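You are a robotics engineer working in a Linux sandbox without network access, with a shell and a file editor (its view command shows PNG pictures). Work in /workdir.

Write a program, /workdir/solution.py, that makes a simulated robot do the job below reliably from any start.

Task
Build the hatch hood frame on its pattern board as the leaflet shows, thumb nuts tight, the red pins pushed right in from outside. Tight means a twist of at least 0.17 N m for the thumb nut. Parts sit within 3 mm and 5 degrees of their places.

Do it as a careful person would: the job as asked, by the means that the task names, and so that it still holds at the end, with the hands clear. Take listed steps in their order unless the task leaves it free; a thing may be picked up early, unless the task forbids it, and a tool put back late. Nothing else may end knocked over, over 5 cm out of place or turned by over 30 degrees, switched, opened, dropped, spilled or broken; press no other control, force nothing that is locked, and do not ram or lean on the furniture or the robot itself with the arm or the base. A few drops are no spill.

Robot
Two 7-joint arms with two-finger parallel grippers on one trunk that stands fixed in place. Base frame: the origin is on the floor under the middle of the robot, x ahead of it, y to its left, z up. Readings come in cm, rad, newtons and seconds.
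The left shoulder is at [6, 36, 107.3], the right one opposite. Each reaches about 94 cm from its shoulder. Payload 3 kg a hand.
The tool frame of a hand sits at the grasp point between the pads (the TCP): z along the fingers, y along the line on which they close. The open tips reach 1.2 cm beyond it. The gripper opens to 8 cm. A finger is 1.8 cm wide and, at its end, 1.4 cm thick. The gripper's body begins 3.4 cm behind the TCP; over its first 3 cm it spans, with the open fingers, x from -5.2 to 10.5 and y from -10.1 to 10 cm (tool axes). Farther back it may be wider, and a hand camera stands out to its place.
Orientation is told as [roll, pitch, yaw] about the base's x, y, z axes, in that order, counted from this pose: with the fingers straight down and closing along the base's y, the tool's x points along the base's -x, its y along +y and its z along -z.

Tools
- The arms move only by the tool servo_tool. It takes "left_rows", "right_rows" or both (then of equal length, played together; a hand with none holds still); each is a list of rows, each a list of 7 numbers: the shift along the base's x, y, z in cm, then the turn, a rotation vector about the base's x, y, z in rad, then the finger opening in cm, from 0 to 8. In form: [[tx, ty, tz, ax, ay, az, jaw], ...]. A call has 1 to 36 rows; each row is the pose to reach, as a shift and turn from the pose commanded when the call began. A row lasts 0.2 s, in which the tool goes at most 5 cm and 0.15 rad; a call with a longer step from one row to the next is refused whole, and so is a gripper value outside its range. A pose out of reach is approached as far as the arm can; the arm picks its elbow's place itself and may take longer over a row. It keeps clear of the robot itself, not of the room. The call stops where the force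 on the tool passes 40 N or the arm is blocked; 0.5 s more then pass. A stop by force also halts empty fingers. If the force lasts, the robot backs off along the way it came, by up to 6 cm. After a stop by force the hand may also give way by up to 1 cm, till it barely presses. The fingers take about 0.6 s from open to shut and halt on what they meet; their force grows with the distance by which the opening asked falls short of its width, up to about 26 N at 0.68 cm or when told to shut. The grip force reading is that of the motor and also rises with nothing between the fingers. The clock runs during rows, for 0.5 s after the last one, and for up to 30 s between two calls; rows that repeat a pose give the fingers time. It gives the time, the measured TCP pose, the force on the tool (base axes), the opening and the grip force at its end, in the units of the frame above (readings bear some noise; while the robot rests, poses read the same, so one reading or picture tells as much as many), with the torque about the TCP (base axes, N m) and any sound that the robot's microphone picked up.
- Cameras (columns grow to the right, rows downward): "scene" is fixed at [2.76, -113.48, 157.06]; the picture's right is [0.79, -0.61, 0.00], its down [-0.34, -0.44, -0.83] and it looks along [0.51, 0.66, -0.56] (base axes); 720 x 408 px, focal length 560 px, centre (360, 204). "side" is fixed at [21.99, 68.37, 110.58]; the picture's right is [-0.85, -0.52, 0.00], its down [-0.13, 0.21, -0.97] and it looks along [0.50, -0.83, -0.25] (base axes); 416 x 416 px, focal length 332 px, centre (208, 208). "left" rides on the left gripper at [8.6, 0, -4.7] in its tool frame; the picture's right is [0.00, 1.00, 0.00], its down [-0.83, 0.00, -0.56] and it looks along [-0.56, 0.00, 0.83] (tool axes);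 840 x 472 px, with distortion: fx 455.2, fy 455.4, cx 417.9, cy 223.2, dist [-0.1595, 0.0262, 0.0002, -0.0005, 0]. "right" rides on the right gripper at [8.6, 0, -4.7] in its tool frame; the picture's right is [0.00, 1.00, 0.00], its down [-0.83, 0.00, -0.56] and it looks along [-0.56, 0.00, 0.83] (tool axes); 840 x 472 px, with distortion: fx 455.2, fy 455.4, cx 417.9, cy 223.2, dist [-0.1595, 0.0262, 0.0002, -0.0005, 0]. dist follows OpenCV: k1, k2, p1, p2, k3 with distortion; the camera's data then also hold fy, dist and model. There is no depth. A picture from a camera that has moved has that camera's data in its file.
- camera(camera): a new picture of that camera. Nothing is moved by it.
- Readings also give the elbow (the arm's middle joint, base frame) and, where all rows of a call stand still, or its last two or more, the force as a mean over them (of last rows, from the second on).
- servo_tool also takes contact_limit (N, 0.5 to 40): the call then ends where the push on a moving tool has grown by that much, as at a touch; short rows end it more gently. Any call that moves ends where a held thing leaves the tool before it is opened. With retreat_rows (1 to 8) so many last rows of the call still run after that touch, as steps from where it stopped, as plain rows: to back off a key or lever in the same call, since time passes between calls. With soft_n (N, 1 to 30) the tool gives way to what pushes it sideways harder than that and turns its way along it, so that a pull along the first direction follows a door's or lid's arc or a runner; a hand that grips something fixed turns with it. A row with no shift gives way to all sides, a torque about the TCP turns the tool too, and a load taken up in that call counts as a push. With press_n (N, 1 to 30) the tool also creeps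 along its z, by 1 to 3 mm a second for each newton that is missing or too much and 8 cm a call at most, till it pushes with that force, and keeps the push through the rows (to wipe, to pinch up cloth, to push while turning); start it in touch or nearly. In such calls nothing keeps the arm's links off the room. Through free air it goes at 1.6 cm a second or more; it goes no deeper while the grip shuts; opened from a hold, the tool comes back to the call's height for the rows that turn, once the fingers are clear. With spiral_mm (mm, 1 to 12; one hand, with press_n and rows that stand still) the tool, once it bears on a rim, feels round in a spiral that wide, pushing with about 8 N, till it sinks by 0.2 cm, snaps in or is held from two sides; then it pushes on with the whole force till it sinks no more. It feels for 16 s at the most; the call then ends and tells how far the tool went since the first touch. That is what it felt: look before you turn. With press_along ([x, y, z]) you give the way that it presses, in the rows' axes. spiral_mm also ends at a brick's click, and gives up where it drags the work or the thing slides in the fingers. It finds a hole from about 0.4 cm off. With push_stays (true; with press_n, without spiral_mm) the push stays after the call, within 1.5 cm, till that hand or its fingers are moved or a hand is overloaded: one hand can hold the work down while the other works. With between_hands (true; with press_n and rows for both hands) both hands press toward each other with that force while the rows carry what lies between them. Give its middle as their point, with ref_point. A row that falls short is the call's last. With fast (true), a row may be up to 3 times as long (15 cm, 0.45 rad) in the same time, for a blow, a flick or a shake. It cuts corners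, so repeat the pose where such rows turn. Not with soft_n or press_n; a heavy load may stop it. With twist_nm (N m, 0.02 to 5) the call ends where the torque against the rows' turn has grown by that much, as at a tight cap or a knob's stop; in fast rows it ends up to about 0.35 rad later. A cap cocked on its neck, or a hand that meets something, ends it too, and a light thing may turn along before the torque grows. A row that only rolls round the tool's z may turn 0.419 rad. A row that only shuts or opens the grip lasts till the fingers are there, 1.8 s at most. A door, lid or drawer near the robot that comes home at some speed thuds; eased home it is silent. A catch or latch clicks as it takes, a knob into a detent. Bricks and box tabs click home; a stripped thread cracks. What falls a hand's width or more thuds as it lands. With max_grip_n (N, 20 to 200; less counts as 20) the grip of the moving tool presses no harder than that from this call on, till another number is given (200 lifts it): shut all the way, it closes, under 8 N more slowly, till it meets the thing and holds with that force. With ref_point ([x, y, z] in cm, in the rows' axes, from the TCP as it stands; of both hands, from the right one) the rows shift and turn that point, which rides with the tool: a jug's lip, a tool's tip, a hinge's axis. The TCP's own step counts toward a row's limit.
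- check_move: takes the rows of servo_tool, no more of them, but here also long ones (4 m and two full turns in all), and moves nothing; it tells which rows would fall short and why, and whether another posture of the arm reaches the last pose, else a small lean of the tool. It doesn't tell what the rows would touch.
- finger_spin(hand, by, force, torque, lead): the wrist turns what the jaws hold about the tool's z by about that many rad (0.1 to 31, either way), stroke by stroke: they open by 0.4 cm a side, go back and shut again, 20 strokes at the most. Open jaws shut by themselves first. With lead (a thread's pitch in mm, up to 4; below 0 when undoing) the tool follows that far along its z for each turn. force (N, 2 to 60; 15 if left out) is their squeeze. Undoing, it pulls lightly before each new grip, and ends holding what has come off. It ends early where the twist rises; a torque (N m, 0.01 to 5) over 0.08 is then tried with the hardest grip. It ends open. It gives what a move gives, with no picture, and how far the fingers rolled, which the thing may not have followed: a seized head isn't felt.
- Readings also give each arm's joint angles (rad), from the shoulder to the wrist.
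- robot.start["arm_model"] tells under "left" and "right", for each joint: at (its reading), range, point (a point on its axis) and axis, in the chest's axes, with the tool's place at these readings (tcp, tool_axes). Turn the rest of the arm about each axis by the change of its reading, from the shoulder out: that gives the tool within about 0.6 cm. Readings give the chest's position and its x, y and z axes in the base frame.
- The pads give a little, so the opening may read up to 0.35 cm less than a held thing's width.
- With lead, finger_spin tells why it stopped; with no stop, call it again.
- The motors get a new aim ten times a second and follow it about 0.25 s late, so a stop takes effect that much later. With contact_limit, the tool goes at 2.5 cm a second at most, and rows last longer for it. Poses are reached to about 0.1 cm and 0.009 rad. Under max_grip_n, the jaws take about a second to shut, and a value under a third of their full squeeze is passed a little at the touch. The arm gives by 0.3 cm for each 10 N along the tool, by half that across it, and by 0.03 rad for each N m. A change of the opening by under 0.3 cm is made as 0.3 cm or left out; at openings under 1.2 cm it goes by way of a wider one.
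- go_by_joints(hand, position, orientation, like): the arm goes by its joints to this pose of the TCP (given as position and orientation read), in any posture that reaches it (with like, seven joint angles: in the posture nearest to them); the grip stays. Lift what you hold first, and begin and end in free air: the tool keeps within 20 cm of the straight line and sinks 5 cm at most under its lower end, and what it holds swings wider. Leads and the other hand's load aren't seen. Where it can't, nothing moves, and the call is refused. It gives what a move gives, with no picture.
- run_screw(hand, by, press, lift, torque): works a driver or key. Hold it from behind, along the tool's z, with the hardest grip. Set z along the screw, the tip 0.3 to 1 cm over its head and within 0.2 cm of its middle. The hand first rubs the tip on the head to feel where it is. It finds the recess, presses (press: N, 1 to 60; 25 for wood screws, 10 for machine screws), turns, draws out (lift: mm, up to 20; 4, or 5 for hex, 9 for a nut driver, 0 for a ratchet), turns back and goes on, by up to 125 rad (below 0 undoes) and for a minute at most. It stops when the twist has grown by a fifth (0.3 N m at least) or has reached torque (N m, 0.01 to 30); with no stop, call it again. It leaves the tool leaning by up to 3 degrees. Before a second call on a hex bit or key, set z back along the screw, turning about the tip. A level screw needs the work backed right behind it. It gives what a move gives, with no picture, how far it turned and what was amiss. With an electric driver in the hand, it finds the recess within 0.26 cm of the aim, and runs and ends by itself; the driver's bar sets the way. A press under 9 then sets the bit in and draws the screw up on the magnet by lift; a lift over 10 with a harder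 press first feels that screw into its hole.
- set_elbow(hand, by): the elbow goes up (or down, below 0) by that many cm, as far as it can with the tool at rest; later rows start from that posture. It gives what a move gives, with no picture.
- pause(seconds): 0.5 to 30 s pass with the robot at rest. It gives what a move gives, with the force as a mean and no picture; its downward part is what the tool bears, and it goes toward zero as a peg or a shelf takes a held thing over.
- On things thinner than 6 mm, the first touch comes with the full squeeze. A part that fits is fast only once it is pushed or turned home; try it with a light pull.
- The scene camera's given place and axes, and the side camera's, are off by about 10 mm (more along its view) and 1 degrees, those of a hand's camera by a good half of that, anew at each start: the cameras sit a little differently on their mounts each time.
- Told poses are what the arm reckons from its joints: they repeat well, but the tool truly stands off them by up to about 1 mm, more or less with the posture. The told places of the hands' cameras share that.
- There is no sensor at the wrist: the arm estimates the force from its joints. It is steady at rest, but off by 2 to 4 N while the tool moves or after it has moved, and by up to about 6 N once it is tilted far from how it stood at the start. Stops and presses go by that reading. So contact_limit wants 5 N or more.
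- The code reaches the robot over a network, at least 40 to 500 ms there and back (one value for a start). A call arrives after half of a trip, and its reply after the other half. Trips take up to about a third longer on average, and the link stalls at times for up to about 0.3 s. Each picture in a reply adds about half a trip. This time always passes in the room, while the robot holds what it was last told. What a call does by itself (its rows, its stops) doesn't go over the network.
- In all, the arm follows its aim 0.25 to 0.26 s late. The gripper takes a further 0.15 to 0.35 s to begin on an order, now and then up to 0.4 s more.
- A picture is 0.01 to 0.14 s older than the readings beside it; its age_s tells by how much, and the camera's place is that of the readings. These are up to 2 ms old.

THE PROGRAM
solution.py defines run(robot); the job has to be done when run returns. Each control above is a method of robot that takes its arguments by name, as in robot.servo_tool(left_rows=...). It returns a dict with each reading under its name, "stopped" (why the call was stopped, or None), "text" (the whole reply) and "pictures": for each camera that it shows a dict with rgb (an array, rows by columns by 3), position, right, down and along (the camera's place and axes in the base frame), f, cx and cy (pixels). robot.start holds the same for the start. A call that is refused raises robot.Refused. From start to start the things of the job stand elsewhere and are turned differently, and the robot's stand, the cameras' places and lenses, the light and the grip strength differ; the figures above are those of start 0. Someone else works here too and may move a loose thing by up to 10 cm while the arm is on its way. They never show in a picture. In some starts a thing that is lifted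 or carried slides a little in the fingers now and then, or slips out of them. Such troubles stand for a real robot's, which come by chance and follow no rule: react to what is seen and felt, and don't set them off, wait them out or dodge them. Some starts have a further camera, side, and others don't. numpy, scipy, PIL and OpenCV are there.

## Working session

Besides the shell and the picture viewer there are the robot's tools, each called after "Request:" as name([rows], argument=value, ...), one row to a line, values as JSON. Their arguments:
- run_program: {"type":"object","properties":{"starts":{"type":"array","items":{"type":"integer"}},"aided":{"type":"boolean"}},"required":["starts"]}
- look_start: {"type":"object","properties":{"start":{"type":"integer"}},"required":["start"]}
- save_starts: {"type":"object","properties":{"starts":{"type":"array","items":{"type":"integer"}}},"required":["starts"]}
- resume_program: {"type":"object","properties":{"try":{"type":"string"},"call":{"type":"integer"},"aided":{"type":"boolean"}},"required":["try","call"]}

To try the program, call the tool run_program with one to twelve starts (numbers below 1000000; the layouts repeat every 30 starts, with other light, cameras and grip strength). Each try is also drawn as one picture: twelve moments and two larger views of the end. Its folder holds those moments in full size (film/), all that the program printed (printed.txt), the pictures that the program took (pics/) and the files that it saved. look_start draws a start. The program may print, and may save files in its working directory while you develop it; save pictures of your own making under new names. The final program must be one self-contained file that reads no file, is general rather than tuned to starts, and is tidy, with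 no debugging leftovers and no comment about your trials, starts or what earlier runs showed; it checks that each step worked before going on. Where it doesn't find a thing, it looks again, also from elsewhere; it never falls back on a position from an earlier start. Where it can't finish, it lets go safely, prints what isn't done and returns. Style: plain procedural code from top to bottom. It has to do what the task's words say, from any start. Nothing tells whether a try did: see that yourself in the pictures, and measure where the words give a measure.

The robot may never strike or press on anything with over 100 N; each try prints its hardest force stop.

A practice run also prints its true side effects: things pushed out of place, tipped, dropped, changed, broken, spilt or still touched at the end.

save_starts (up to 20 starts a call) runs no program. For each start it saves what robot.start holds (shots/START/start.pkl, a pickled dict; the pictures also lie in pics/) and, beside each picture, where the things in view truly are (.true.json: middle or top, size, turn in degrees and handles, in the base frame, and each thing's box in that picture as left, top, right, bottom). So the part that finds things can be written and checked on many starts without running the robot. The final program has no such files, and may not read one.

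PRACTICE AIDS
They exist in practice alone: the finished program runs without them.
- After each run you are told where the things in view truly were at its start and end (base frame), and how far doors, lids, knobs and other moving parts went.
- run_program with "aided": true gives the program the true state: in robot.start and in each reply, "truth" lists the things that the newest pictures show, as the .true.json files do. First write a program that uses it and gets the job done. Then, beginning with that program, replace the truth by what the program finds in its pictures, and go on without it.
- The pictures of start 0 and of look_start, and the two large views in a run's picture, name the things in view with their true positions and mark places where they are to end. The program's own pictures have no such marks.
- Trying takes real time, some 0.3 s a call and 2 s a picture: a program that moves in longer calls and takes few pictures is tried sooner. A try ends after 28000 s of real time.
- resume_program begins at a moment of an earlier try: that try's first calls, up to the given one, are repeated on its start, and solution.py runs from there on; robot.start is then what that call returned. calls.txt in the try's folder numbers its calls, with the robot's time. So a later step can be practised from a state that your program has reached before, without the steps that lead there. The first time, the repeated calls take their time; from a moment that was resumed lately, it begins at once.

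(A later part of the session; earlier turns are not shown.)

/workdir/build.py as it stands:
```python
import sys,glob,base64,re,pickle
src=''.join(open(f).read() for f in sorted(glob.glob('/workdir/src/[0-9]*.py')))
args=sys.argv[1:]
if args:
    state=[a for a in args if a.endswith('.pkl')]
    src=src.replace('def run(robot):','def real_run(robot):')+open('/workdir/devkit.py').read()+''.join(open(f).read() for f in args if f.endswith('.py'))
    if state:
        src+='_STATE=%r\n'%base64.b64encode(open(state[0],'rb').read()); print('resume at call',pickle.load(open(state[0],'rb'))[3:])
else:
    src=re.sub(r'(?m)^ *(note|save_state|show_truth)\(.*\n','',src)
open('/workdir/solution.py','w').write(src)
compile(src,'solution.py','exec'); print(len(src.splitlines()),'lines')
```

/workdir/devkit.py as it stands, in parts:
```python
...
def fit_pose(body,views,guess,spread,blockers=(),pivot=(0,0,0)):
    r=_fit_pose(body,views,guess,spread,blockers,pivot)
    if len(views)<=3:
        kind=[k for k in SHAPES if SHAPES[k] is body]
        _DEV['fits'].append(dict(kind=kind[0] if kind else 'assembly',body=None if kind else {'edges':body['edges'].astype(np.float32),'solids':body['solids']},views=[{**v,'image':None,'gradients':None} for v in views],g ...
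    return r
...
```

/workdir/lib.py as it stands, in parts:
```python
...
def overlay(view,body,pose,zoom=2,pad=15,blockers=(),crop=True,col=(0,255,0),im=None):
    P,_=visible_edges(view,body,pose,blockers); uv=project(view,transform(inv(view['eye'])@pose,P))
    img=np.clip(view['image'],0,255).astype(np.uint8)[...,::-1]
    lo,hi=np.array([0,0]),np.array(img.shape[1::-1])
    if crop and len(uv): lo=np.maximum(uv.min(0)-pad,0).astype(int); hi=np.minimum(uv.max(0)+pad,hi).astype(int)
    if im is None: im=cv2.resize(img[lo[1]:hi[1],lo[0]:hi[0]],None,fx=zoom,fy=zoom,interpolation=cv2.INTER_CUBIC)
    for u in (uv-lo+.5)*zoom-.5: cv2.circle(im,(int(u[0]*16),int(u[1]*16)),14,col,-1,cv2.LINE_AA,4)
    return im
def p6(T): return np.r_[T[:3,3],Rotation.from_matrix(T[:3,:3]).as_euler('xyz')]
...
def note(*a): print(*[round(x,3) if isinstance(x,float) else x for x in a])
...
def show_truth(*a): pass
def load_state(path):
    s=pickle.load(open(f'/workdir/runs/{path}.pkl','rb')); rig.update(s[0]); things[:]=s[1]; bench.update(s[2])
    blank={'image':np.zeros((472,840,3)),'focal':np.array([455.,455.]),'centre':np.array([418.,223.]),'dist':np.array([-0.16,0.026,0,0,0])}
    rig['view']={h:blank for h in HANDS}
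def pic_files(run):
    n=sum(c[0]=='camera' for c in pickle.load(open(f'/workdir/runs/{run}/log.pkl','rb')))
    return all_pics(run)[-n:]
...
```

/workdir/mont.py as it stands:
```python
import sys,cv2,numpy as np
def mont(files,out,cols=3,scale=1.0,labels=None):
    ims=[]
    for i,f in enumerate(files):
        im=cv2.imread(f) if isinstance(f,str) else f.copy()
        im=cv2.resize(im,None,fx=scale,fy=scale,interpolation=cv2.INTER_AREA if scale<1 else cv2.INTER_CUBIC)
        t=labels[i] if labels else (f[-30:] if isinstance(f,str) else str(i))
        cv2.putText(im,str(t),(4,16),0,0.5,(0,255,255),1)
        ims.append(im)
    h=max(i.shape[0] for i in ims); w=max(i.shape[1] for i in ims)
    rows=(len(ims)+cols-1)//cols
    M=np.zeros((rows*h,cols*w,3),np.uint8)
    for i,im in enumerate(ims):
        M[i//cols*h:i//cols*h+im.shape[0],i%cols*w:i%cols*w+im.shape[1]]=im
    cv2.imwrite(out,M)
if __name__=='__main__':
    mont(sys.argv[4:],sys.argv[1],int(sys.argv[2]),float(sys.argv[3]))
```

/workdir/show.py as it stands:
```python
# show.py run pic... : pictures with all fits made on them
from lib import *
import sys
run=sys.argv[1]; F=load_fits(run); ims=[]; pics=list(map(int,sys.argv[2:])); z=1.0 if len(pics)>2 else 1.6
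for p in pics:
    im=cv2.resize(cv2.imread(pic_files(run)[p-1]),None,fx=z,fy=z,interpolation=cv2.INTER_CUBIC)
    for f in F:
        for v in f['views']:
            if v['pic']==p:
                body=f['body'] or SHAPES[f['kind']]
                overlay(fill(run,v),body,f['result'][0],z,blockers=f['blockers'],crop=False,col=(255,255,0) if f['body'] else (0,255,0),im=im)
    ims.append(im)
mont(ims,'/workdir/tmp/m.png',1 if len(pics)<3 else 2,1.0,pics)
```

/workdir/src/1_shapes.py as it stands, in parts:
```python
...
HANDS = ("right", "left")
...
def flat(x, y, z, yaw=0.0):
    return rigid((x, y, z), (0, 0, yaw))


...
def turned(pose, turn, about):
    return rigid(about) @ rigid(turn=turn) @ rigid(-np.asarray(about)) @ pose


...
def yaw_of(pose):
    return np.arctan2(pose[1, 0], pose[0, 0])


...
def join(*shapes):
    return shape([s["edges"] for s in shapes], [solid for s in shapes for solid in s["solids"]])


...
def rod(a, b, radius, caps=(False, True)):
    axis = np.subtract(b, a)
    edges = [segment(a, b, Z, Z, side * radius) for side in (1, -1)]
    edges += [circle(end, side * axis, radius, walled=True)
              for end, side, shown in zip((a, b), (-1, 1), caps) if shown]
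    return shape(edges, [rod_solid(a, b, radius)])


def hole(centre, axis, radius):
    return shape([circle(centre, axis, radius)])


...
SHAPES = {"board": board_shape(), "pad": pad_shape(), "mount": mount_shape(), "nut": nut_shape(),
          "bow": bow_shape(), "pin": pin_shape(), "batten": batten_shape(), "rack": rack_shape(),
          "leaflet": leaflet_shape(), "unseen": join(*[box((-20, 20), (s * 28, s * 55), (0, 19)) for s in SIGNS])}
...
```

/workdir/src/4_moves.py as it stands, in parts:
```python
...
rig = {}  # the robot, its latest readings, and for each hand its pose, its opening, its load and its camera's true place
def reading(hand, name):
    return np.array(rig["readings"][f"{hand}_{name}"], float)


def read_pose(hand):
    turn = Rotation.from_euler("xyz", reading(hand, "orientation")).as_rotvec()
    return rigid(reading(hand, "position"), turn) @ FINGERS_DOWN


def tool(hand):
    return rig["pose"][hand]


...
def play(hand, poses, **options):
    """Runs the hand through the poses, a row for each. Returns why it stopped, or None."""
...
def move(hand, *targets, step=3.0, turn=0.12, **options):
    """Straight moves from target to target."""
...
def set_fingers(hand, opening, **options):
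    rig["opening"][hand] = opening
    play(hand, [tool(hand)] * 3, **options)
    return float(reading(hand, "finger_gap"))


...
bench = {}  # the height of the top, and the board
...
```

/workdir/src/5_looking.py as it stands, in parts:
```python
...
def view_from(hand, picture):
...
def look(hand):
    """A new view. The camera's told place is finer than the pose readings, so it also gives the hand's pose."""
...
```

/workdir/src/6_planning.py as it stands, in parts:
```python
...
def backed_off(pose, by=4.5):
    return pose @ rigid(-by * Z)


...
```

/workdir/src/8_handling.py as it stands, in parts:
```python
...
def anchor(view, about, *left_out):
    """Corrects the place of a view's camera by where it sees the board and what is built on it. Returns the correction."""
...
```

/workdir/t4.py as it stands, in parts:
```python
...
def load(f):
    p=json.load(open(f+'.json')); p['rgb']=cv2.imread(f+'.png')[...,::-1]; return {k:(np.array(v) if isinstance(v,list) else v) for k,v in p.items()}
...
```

Request:
resume_program(try="010_start0", call=122, aided=true)

```text
start 0: the program ran to its end; ended at 437 s after 14 calls; force stops 0; side effects: none; picture: runs/011_start0/film.png
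truly, at the start (base frame, cm): teak pad middle [69.3, 5.0, 75.0], turned -88.0 degrees; teak pad middle [78.8, 11.1, 75.0], turned -88.0 degrees; deck mount middle [67.9, -53.5, 75.6], turned -71.0 degrees; quick pin middle [58.7, -18.3, 74.7], turned -167.0 degrees; deck mount middle [71.6, -59.9, 75.6], turned 94.0 degrees; quick pin middle [56.6, -27.7, 74.7], turned 175.0 degrees; deck mount middle [91.3, -58.2, 75.6], turned -77.0 degrees; quick pin middle [57.3, -34.6, 74.7], turned -150.0 degrees; deck mount middle [57.7, -55.2, 75.6], turned 150.0 degrees; quick pin middle [57.2, -44.8, 74.7], turned -167.0 degrees; hood bow middle [74.0, 27.1, 83.6], turned 0.0 degrees; hood bow middle [74.0, 19.9, 83.6], turned 0.0 degrees; roof batten middle [75.5, -36.5, 74.5], turned -93.0 degrees; roof batten middle [74.6, -41.3, 74.5], turned -88.0 degrees; roof batten middle [74.2, -47.2, 74.5], turned -93.0 degrees; thumb nut middle [56.2, 12.9, 75.0], turned -107.0 degrees
truly, at the end (base frame, cm): teak pad middle [75.9, -29.0, 76.2], turned -90.0 degrees; teak pad middle [78.8, 11.1, 75.0], turned -88.0 degrees; deck mount middle [84.4, -29.0, 78.0], turned -90.0 degrees; quick pin middle [58.7, -18.3, 74.7], turned -167.0 degrees; deck mount middle [71.6, -59.9, 75.6], turned 94.0 degrees; quick pin middle [56.6, -27.7, 74.7], turned 175.0 degrees; deck mount middle [91.3, -58.2, 75.6], turned -77.0 degrees; quick pin middle [57.3, -34.6, 74.7], turned -150.0 degrees; deck mount middle [67.4, -29.0, 78.0], turned 90.0 degrees; quick pin middle [57.2, -44.8, 74.7], turned -167.0 degrees; hood bow middle [74.0, 27.1, 83.6], turned 0.0 degrees; hood bow middle [74.0, 19.9, 83.6], turned 0.0 degrees; roof batten middle [75.5, -36.5, 74.5], turned -93.0 degrees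; roof batten middle [74.6, -41.3, 74.5], turned -88.0 degrees; roof batten middle [74.2, -47.2, 74.5], turned -93.0 degrees; thumb nut middle [56.2, 12.9, 75.0], turned -107.0 degrees
```

```bash
cd /workdir && cut -c1-1200 runs/011_start0/notes.txt; export OMP_NUM_THREADS=1 OPENBLAS_NUM_THREADS=1; python show.py 011_start0 3 4 5 6 7 8
```

```text
 125    246 p2 !! servo_tool stopped in row 4 (right hand): the force on the tool changed by as much as was asked; the commanded pose now lies on the row's line, as far along as the tool got []
 125    249 p2 press stopped in row 4 (right hand): the force on the tool changed by as much as was asked; the commanded pose now lies on the row's line, as far along as the tool got [ 0.066  0.016 -0.055] [1.1 1.2 0.2]
 127    265 p3 spin 3 time_s: 265.4 | right_position: [69.86, -29.04, 79.98] | right_orientation: [0.019, 0.003, -0.517] | right_wrist_force: [1.0, 0.3, -1.9] | right_mean force: [0.74, 0.88, -1.8] | right_ft_torque: [0.09, 0.17, 0.15] | right_finger_gap: 3.57 | right_grasp_force: 0.0 | right_joint angles: [0.325, 0.688, -0.227, 1.838, 0.272, 0.635, 0.445] | fingers rolled: 3.002 | strokes: 3
 128    265 p4 truth thumb nut [56.2, 12.9, 75.0] -107.0
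 129    294 p4 spin 6.28 time_s: 294.3 | right_position: [69.9, -28.92, 79.91] | right_orientation: [0.016, -0.007, -0.529] | right_wrist_force: [-0.9, 0.9, -0.8] | right_mean force: [-0.97, 1.06, -0.82] | right_ft_torque: [0.0, -0.01, 0.31] | right_finger_gap: 3.62 | right_grasp_force: 0.1 | right_joint angles: [0.274, 0.681, -0.169, 1.845, 0.199, 0.618, 0.51] | fingers rolled: 6.283 | strokes: 4
 130    294 p5 truth thumb nut [56.2, 12.9, 75.0] -107.0
 131    357 p5 spin 31 time_s: 357.4 | right_position: [69.97, -28.95, 79.79] | right_orientation: [0.005, 0.019, -2.114] | right_wrist_force: [-0.1, -0.1, -0.3] | right_mean force: [-0.2, 0.01, -0.27] | right_ft_torque: [0.01, 0.03, 0.11] | right_finger_gap: 3.57 | right_grasp_force: 0.1 | right_joint angles: [0.49, 0.73, -0.4, 1.827, 0.457, 0.658, 1.932] | fingers rolled: 17.279 | strokes: 7
 132    357 p6 truth thumb nut [56.2, 12.9, 75.0] -107.0
 133    357 p6 !! finger_spin the twist at the wrist rose to the torque asked for []
 133    435 p6 spin 31 time_s: 434.6 | right_position: [69.98, -28.91, 79.59] | right_orientation: [0.009, -0.014, 0.669] | right_wrist_force: [-1.6, -0.2, -1.5] | right_mean force: [-1.56, -0.11, -1.47] | right_ft_torque: [-0.02, -0.03, 0.18] | right_finger_gap: 3.45 | right_grasp_force: 0.1 | right_joint angles: [-0.03, 0.689, 0.143, 1.836, -0.131, 0.618, -0.48] | fingers rolled: 13.753 | strokes: 8 | stopped: the twist at the wrist rose to the torque asked for
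 134    435 p7 truth thumb nut [56.2, 12.9, 75.0] -107.0
 136    436 p8 truth deck mount [84.4, -29.0, 78.0] -90.0
 136    436 p8 truth deck mount [71.6, -59.9, 75.6] 94.0
 136    436 p8 truth deck mount [91.3, -58.2, 75.6] -77.0
 136    436 p8 truth deck mount [67.4, -29.0, 78.0] 90.0
```

View /workdir/tmp/m.png

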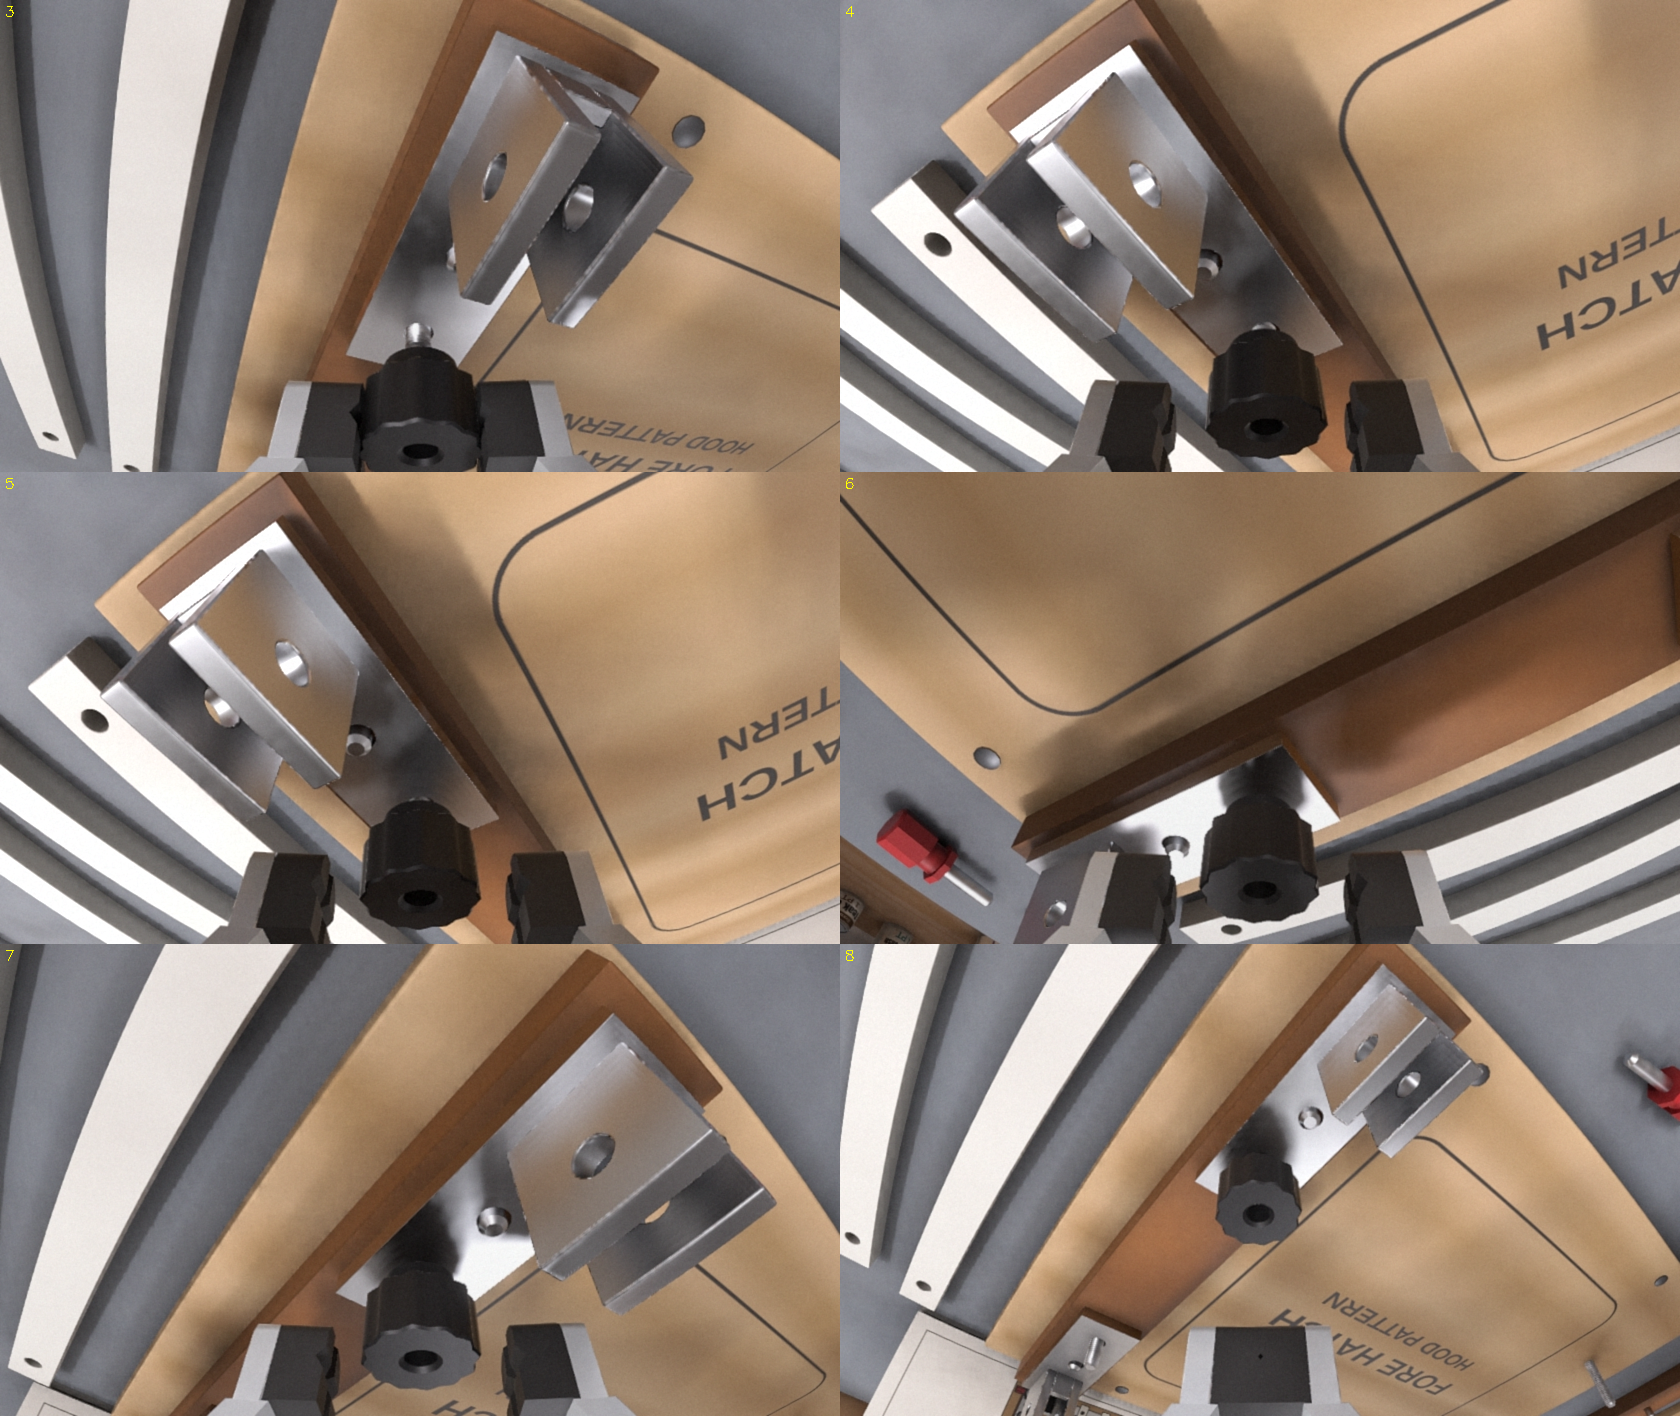

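```bash
cd /workdir && cat > exp/e7.py <<'E'
def tq(hand): 
    return reading(hand,'ft_torque')
def dev_run(robot):
    load_state(robot); hand='right'
    rig['readings'].update(robot.start); rig['pose'][hand]=read_pose(hand); rig['opening'][hand]=3.5; look(hand)
    c=tool(hand)[:3,3].copy()
    def turn(a,**o):
        s=play(hand,[turned(tool(hand),-a*Z*k/4,c) for k in (1,2,3,4,4,4,4)],**o); note('turn',a,s,tq(hand),reading(hand,'orientation'),reading(hand,'finger_gap'),reading(hand,'wrist_force'))
    for a in (-.1,-.1,.05,.05,.05,.05): turn(a)
    set_fingers(hand,0); note('shut',tq(hand),reading(hand,'finger_gap'),reading(hand,'grasp_force')); look(hand)
    for k in range(16):
        turn(0.05 if k<8 else 0.1)
        if k%4==3: look(hand)
    set_fingers(hand,3.5); look(hand); note('open',tq(hand))
    set_fingers(hand,0)
    for k in range(12):
        turn(-0.05 if k<6 else -0.15)
        if k%6==5: look(hand)
    set_fingers(hand,3.5); look(hand)
    move(hand,backed_off(tool(hand))); look(hand); show_truth('deck mount')
E
python build.py exp/e7.py runs/010_start0/s3.pkl; grep -n "" runs/011_start0/calls.txt | tail -5
```

```text
resume at call (122,)
1266 lines
132:132 357.7 s camera
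133:133 434.6 s finger_spin
134:134 434.9 s camera
135:135 436.4 s servo_tool
136:136 436.7 s camera
```

Request:
resume_program(try="011_start0", call=133, aided=true)

```text
start 0: the program ran to its end; ended at 525 s after 52 calls; force stops 0; side effects: none; picture: runs/012_start0/film.png
truly, at the start (base frame, cm): teak pad middle [69.3, 5.0, 75.0], turned -88.0 degrees; teak pad middle [78.8, 11.1, 75.0], turned -88.0 degrees; deck mount middle [67.9, -53.5, 75.6], turned -71.0 degrees; quick pin middle [58.7, -18.3, 74.7], turned -167.0 degrees; deck mount middle [71.6, -59.9, 75.6], turned 94.0 degrees; quick pin middle [56.6, -27.7, 74.7], turned 175.0 degrees; deck mount middle [91.3, -58.2, 75.6], turned -77.0 degrees; quick pin middle [57.3, -34.6, 74.7], turned -150.0 degrees; deck mount middle [57.7, -55.2, 75.6], turned 150.0 degrees; quick pin middle [57.2, -44.8, 74.7], turned -167.0 degrees; hood bow middle [74.0, 27.1, 83.6], turned 0.0 degrees; hood bow middle [74.0, 19.9, 83.6], turned 0.0 degrees; roof batten middle [75.5, -36.5, 74.5], turned -93.0 degrees; roof batten middle [74.6, -41.3, 74.5], turned -88.0 degrees; roof batten middle [74.2, -47.2, 74.5], turned -93.0 degrees; thumb nut middle [56.2, 12.9, 75.0], turned -107.0 degrees
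truly, at the end (base frame, cm): teak pad middle [75.9, -29.0, 76.2], turned -90.0 degrees; teak pad middle [78.8, 11.1, 75.0], turned -88.0 degrees; deck mount middle [84.4, -29.0, 78.0], turned -90.0 degrees; quick pin middle [58.7, -18.3, 74.7], turned -167.0 degrees; deck mount middle [71.6, -59.9, 75.6], turned 94.0 degrees; quick pin middle [56.6, -27.7, 74.7], turned 175.0 degrees; deck mount middle [91.3, -58.2, 75.6], turned -77.0 degrees; quick pin middle [57.3, -34.6, 74.7], turned -150.0 degrees; deck mount middle [67.4, -29.0, 78.0], turned 90.0 degrees; quick pin middle [57.2, -44.8, 74.7], turned -167.0 degrees; hood bow middle [74.0, 27.1, 83.6], turned 0.0 degrees; hood bow middle [74.0, 19.9, 83.6], turned 0.0 degrees; roof batten middle [75.5, -36.5, 74.5], turned -93.0 degrees; roof batten middle [74.6, -41.3, 74.5], turned -88.0 degrees; roof batten middle [74.2, -47.2, 74.5], turned -93.0 degrees; thumb nut middle [56.2, 12.9, 75.0], turned -107.0 degrees
```

```bash
cd /workdir && cut -c1-200 runs/012_start0/notes.txt; export OMP_NUM_THREADS=1 OPENBLAS_NUM_THREADS=1; python - <<'E'
from lib import *
F=pic_files('012_start0'); mont([cv2.imread(f)[250:472,250:590] for f in F[2:]],'tmp/m.png',4,1.4,list(range(3,20)))
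E
```

```text
 126    438 p3 turn -0.1 None [-0.03  0.05  0.1 ] [ 0.009 -0.014  0.769] 3.45 [-1.6  0.1 -1. ]
 127    440 p3 turn -0.1 None [-0.01  0.11  0.04] [ 0.007 -0.014  0.864] 3.45 [-1.   0.2 -0.3]
 128    442 p3 turn 0.05 None [0.1  0.05 0.14] [ 0.007 -0.014  0.822] 3.45 [-0.2  0.5 -0.7]
 129    445 p3 turn 0.05 None [0.08 0.13 0.14] [ 0.007 -0.014  0.771] 3.45 [ 0.   0.9 -1.8]
 130    447 p3 turn 0.05 None [-0.02  0.18  0.08] [ 0.009 -0.016  0.721] 3.45 [ 0.3  0.8 -1. ]
 131    449 p3 turn 0.05 None [-0.05  0.21  0.03] [ 0.009 -0.016  0.667] 3.45 [ 0.3  0.9 -0.8]
 132    451 p3 shut [-0.01  0.31  0.09] 2.15 26.3
 134    453 p4 turn 0.05 None [0.05 0.1  0.37] [ 0.009 -0.016  0.625] 2.15 [-1.4  0.9 -0.6]
 135    456 p4 turn 0.05 None [0.22 0.2  0.14] [ 0.007 -0.016  0.578] 2.15 [ 0.3 -0.3 -0.7]
 136    458 p4 turn 0.05 None [0.15 0.19 0.47] [ 0.007 -0.016  0.525] 2.15 [ 0.  -0.2  0.2]
 137    460 p4 turn 0.05 None [0.06 0.01 0.48] [ 0.005 -0.015  0.478] 2.15 [-0.9  0.3 -0.3]
 139    462 p5 turn 0.05 None [0.24 0.19 0.36] [ 0.005 -0.017  0.424] 2.17 [-0.4 -0.4 -0.2]
 140    465 p5 turn 0.05 None [0.15 0.09 0.15] [ 0.005 -0.014  0.38 ] 2.2 [ 0.6  0.  -1. ]
 141    467 p5 turn 0.05 None [0.13 0.11 0.07] [ 0.007 -0.012  0.325] 2.23 [-0.3 -0.2 -1.3]
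 142    469 p5 turn 0.05 None [0.17 0.13 0.2 ] [ 0.007 -0.012  0.277] 2.26 [ 0.2 -0.1 -2.1]
 144    472 p6 turn 0.1 None [-0.46  0.18  0.18] [ 0.005 -0.012  0.178] 2.29 [-0.3  1.7 -1.9]
 145    474 p6 turn 0.1 None [-0.21  0.07  0.12] [ 0.005 -0.014  0.075] 2.29 [-0.7 -0.1 -1.9]
 146    476 p6 turn 0.1 None [-0.24  0.18 -0.05] [ 0.005 -0.014 -0.03 ] 2.26 [ 0.  -0.1 -1.9]
 147    478 p6 turn 0.1 None [0.05 0.3  0.25] [ 0.005 -0.014 -0.131] 2.23 [ 0.8 -0.1 -0.4]
 149    481 p7 turn 0.1 None [0.28 0.31 0.06] [ 0.003 -0.014 -0.23 ] 2.17 [ 0.7  1.  -1.1]
 150    483 p7 turn 0.1 None [-0.05  0.08  0.13] [ 0.011 -0.017 -0.326] 2.15 [-0.6  0.5 -0.6]
 151    485 p7 turn 0.1 None [-0.27  0.29  0.4 ] [ 0.01  -0.012 -0.422] 2.2 [ 0.6  1.5 -0.2]
 152    488 p7 turn 0.1 None [-0.36  0.21  0.18] [ 0.009 -0.014 -0.525] 2.26 [-1.8  1.9  1.3]
 155    490 p9 open [-0.2   0.05  0.03]
 157    494 p9 turn -0.05 None [-0.27  0.21  0.23] [ 0.007 -0.012 -0.482] 2.23 [ 0.5  1.6 -0.5]
 158    496 p9 turn -0.05 None [-0.03 -0.03 -0.01] [ 0.005 -0.012 -0.427] 2.2 [-1.5  0.6 -1.4]
 159    498 p9 turn -0.05 None [-0.13  0.31  0.12] [ 0.009 -0.012 -0.382] 2.17 [-0.2  0.2 -1.2]
 160    501 p9 turn -0.05 None [-0.05  0.3  -0.03] [ 0.005 -0.01  -0.333] 2.15 [-0.1  0.2 -0.4]
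 161    503 p9 turn -0.05 None [-0.01  0.14 -0.01] [ 0.005 -0.01  -0.285] 2.15 [-0.6  0.9 -1.1]
 162    505 p9 turn -0.05 None [ 0.09  0.06 -0.07] [ 0.009 -0.014 -0.239] 2.15 [-1.5  0.8 -1.2]
 164    509 p10 turn -0.15 None [0.05 0.13 0.  ] [ 0.007 -0.012 -0.087] 2.15 [-0.3  1.3 -1.3]
 165    511 p10 turn -0.15 None [-0.17  0.3  -0.08] [ 0.007 -0.011  0.068] 2.15 [ 1.4  0.8 -0.7]
 166    513 p10 turn -0.15 None [-0.01  0.17 -0.04] [ 0.009 -0.014  0.215] 2.15 [ 0.4  0.  -1.1]
 167    515 p10 turn -0.15 None [0.01 0.04 0.05] [ 0.011 -0.014  0.37 ] 2.15 [-1.9 -0.5 -0.6]
 168    517 p10 turn -0.15 None [-0.01  0.12  0.07] [ 0.011 -0.012  0.522] 2.15 [-0.8 -0.4  0. ]
 169    520 p10 turn -0.15 None [-0.17 -0.01 -0.01] [ 0.01  -0.01   0.672] 2.15 [-0.7  1.2 -0.8]
 174    524 p13 truth deck mount [84.4, -29.0, 78.0] -90.0
 174    524 p13 truth deck mount [71.6, -59.9, 75.6] 94.0
 174    524 p13 truth deck mount [91.3, -58.2, 75.6] -77.0
 174    524 p13 truth deck mount [67.4, -29.0, 78.0] 90.0
```

View /workdir/tmp/m.png

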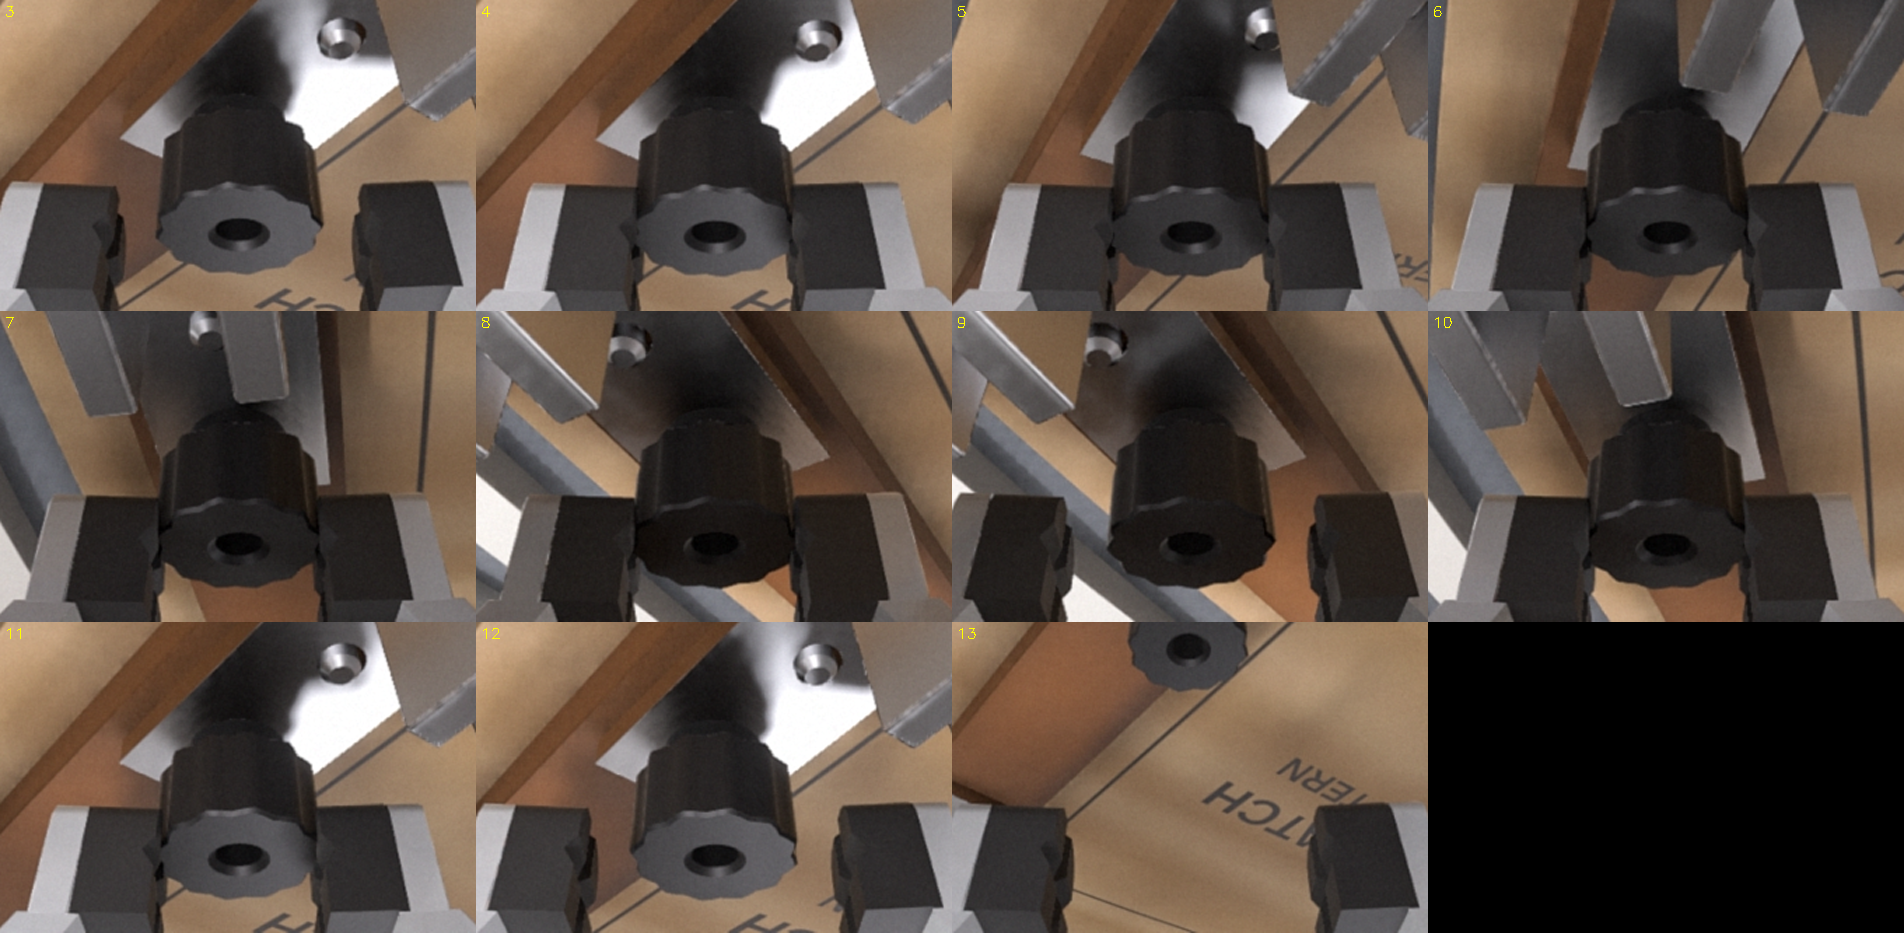

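```bash
cd /workdir && cat tune.py; cat > t12.py <<'E'
from lib import *
from PIL import Image
import json
def views_of(run):
    L=pickle.load(open(f'runs/{run}/log.pkl','rb')); V=[]; files=pic_files(run); R=dict(L[0][2]); k=0
    for name,kw,r in L:
        if isinstance(r,dict): R.update(r)
        if name=='camera':
            h=kw['camera']; p=dict(r['pictures'][h]); p['rgb']=np.array(Image.open(files[k]).convert('RGB')); k+=1
            rig['readings']=R; rig['pose']={x:read_pose(x) for x in HANDS}; v=view_from(h,p); v['tool']=tool(h); V.append(v)
    return V
if __name__=='__main__':
    load_state('010_start0/s3'); B=bench['board']
    nut=rig['held']['right']
    for t in things:
        if t['built'] and t['kind'] in('pad','mount'):
            l=inv(B)@t['pose']; t['pose']=B@flat(l[0,3],l[1,3],{'pad':0,'mount':1.2}[t['kind']],yaw_of(l))
    V=views_of('011_start0'); ims=[]
    for v,z in zip(V[2:],(2.75,2.2,2.1,1.9,1.7,1.7)):
        nut['pose']=B@flat(-5.8,-13,z)
        anchor(v,nut['pose'][:3,3])
        P,q,n=fit_pose(SHAPES['nut'],[v],nut['pose'],[.001,.001,.2,0,0,0]); print(p6(inv(B)@P),q,n)
        P,q,n=fit_pose(SHAPES['nut'],[v],P,[.1,.1,.1,0,0,0]); print('   free',p6(inv(B)@P),q,n)
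        v['image']=255*(np.clip(v['image'],0,255)/255)**0.5
        ims.append(overlay(v,SHAPES['nut'],P,3))
    mont(ims,'tmp/m.png',3)
E
export OMP_NUM_THREADS=1 OPENBLAS_NUM_THREADS=1; python t12.py
```

```text
from lib import *
def tune(build,d,views,T,sp,step=0.06,rounds=3,blockers=()):
    d=dict(d)
    def q(d):
        b=build(**d); T2,qq,n=fit_pose(b,views,T,sp,blockers); return qq
    best=q(d)
    for r in range(rounds):
        for k in d:
            c=[(q({**d,k:d[k]+s*step}),d[k]+s*step) for s in (-4,-2,-1,1,2,4)]
            if max(c)[0]>best: best,d[k]=max(c)
        step/=2
    print({k:round(v,3) for k,v in d.items()},round(best,3),p6(fit_pose(build(**d),views,T,sp,blockers)[0]))
    return d
anchor 0.512 589 [-0.094  0.135  0.135] [-0.    -0.005 -0.005]
[ -5.8   -13.      2.739   0.      0.      0.   ] 0.29747082429552285 72
   free [ -5.75  -13.025   2.704   0.      0.      0.   ] 0.44482133427236786 73
anchor 0.535 580 [-0.079  0.133  0.138] [ 0.001  0.001 -0.005]
[ -5.8   -13.      2.256   0.      0.      0.   ] 0.40289082639994406 103
   free [ -5.85  -12.988   2.277   0.      0.      0.   ] 0.4390752446919665 103
anchor 0.542 579 [-0.094  0.169  0.139] [ 0.001  0.001 -0.005]
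[ -5.8   -13.      2.154   0.      0.      0.   ] 0.35059764942103105 102
   free [ -5.846 -13.008   2.169   0.      0.      0.   ] 0.45213942169683075 102
anchor 0.589 455 [-0.086  0.154  0.072] [-0.006 -0.006  0.001]
[ -5.8   -13.      1.924   0.      0.      0.   ] 0.19915374883537726 102
   free [ -5.715 -12.971   1.944   0.      0.      0.   ] 0.3750797524708412 101
anchor 0.493 610 [-0.02   0.213  0.043] [ 0.002  0.003 -0.001]
[ -5.8   -13.      1.672   0.      0.      0.   ] 0.2264713504188089 102
   free [ -5.725 -13.067   1.645   0.      0.      0.   ] 0.38830295174655716 102
anchor 0.589 700 [-0.021  0.148  0.074] [-0.    -0.001 -0.002]
[ -5.8  -13.     1.62   0.     0.     0.  ] 0.3168950065051202 94
   free [ -5.79  -13.072   1.643   0.      0.      0.   ] 0.46942837978594454 94
```

View /workdir/tmp/m.png

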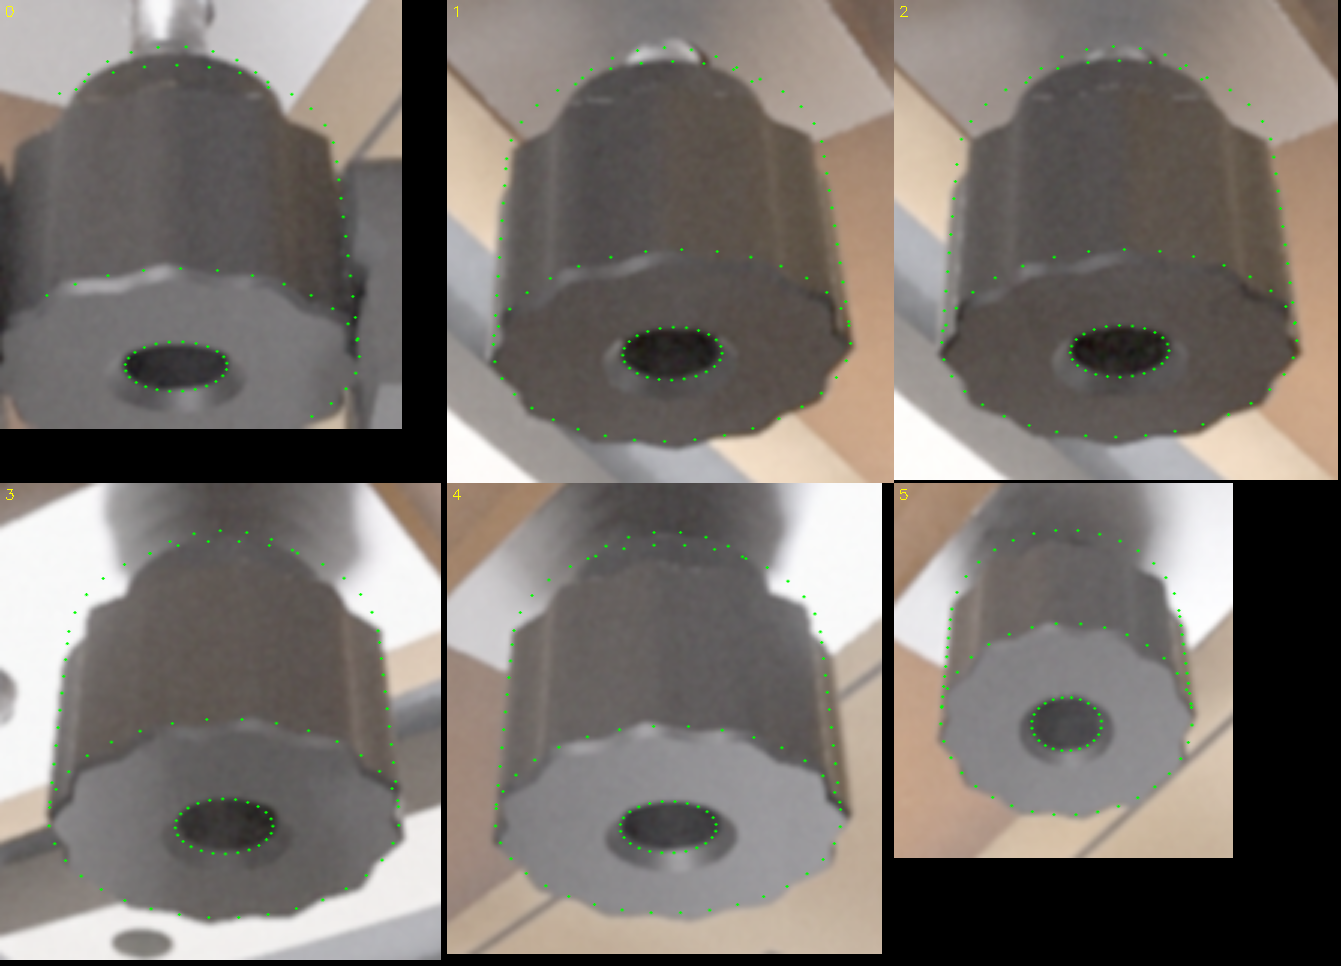

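```bash
cd /workdir && cat > t13.py <<'E'
from t12 import *
load_state('010_start0/s3'); B=bench['board']
nut=rig['held']['right']
for t in things:
    if t['built'] and t['kind'] in('pad','mount'):
        l=inv(B)@t['pose']; t['pose']=B@flat(l[0,3],l[1,3],{'pad':0,'mount':1.2}[t['kind']],yaw_of(l))
V=views_of('011_start0')[2:]+views_of('012_start0')[2::3]
Zs=[2.75,2.3,2.2,1.95,1.7,1.7,1.7,1.7,1.7,1.7]
for v,z in zip(V,Zs):
    nut['pose']=B@flat(-5.8,-13,z); anchor(v,nut['pose'][:3,3])
def build(r,z1,rc,rh,ro,zh): return join(rod((0,0,z1),(0,0,2),r,caps=(True,True)),rod((0,0,0),(0,0,z1),rc,caps=(True,False)),hole((0,0,zh),Z,rh),hole((0,0,2),Z,ro))
def q(d,show=False):
    b=build(**d); out=[]
    for v,z in zip(V,Zs):
        P,qq,n=fit_pose(b,[v],B@flat(-5.8,-13,z),[.06,.06,.06,0,0,0]); out.append(qq*n)
        if show: print(p6(inv(B)@P),qq,n); ims.append(overlay({**v,'image':255*(np.clip(v['image'],0,255)/255)**0.5},b,P,3))
    return np.mean(out)
d=dict(r=1.13,z1=0.8,rc=0.75,rh=0.32,ro=0.42,zh=1.99); best=q(d); step=0.03
for r in range(2):
    for k in ('z1','r','rc','ro','rh'):
        c=[(q({**d,k:d[k]+s*step}),d[k]+s*step) for s in (-3,-2,-1,1,2,3)]
        if max(c)[0]>best: best,d[k]=max(c)
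    step/=2; print(d,best)
ims=[]; q(d,True); mont(ims[:8],'tmp/m.png',4)
E
export OMP_NUM_THREADS=1 OPENBLAS_NUM_THREADS=1; python t13.py | grep -v anchor
```

```text
{'r': 1.16, 'z1': 0.7100000000000001, 'rc': 0.72, 'rh': 0.32, 'ro': 0.32999999999999996, 'zh': 1.99} 62.12160919170482
{'r': 1.1749999999999998, 'z1': 0.7250000000000001, 'rc': 0.72, 'rh': 0.32, 'ro': 0.31499999999999995, 'zh': 1.99} 63.33471631324829
[ -5.781 -13.037   2.725   0.      0.      0.   ] 0.5163591491139486 97
[ -5.81  -13.02    2.251   0.      0.      0.   ] 0.5665519103580983 128
[ -5.806 -13.027   2.146   0.      0.      0.   ] 0.5299980455882995 128
[ -5.727 -13.004   1.914   0.      0.      0.   ] 0.5133678339527965 128
[ -5.785 -13.071   1.672   0.      0.      0.   ] 0.5114033641886361 129
[ -5.798 -13.063   1.655   0.      0.      0.   ] 0.5291303181302629 122
[ -5.81  -13.044   1.579   0.      0.      0.   ] 0.45749892931971364 128
[ -5.794 -13.05    1.636   0.      0.      0.   ] 0.5162666387148789 110
[ -5.794 -13.023   1.65    0.      0.      0.   ] 0.5168446638481085 128
[ -5.796 -13.047   1.605   0.      0.      0.   ] 0.5090672311327264 128
```

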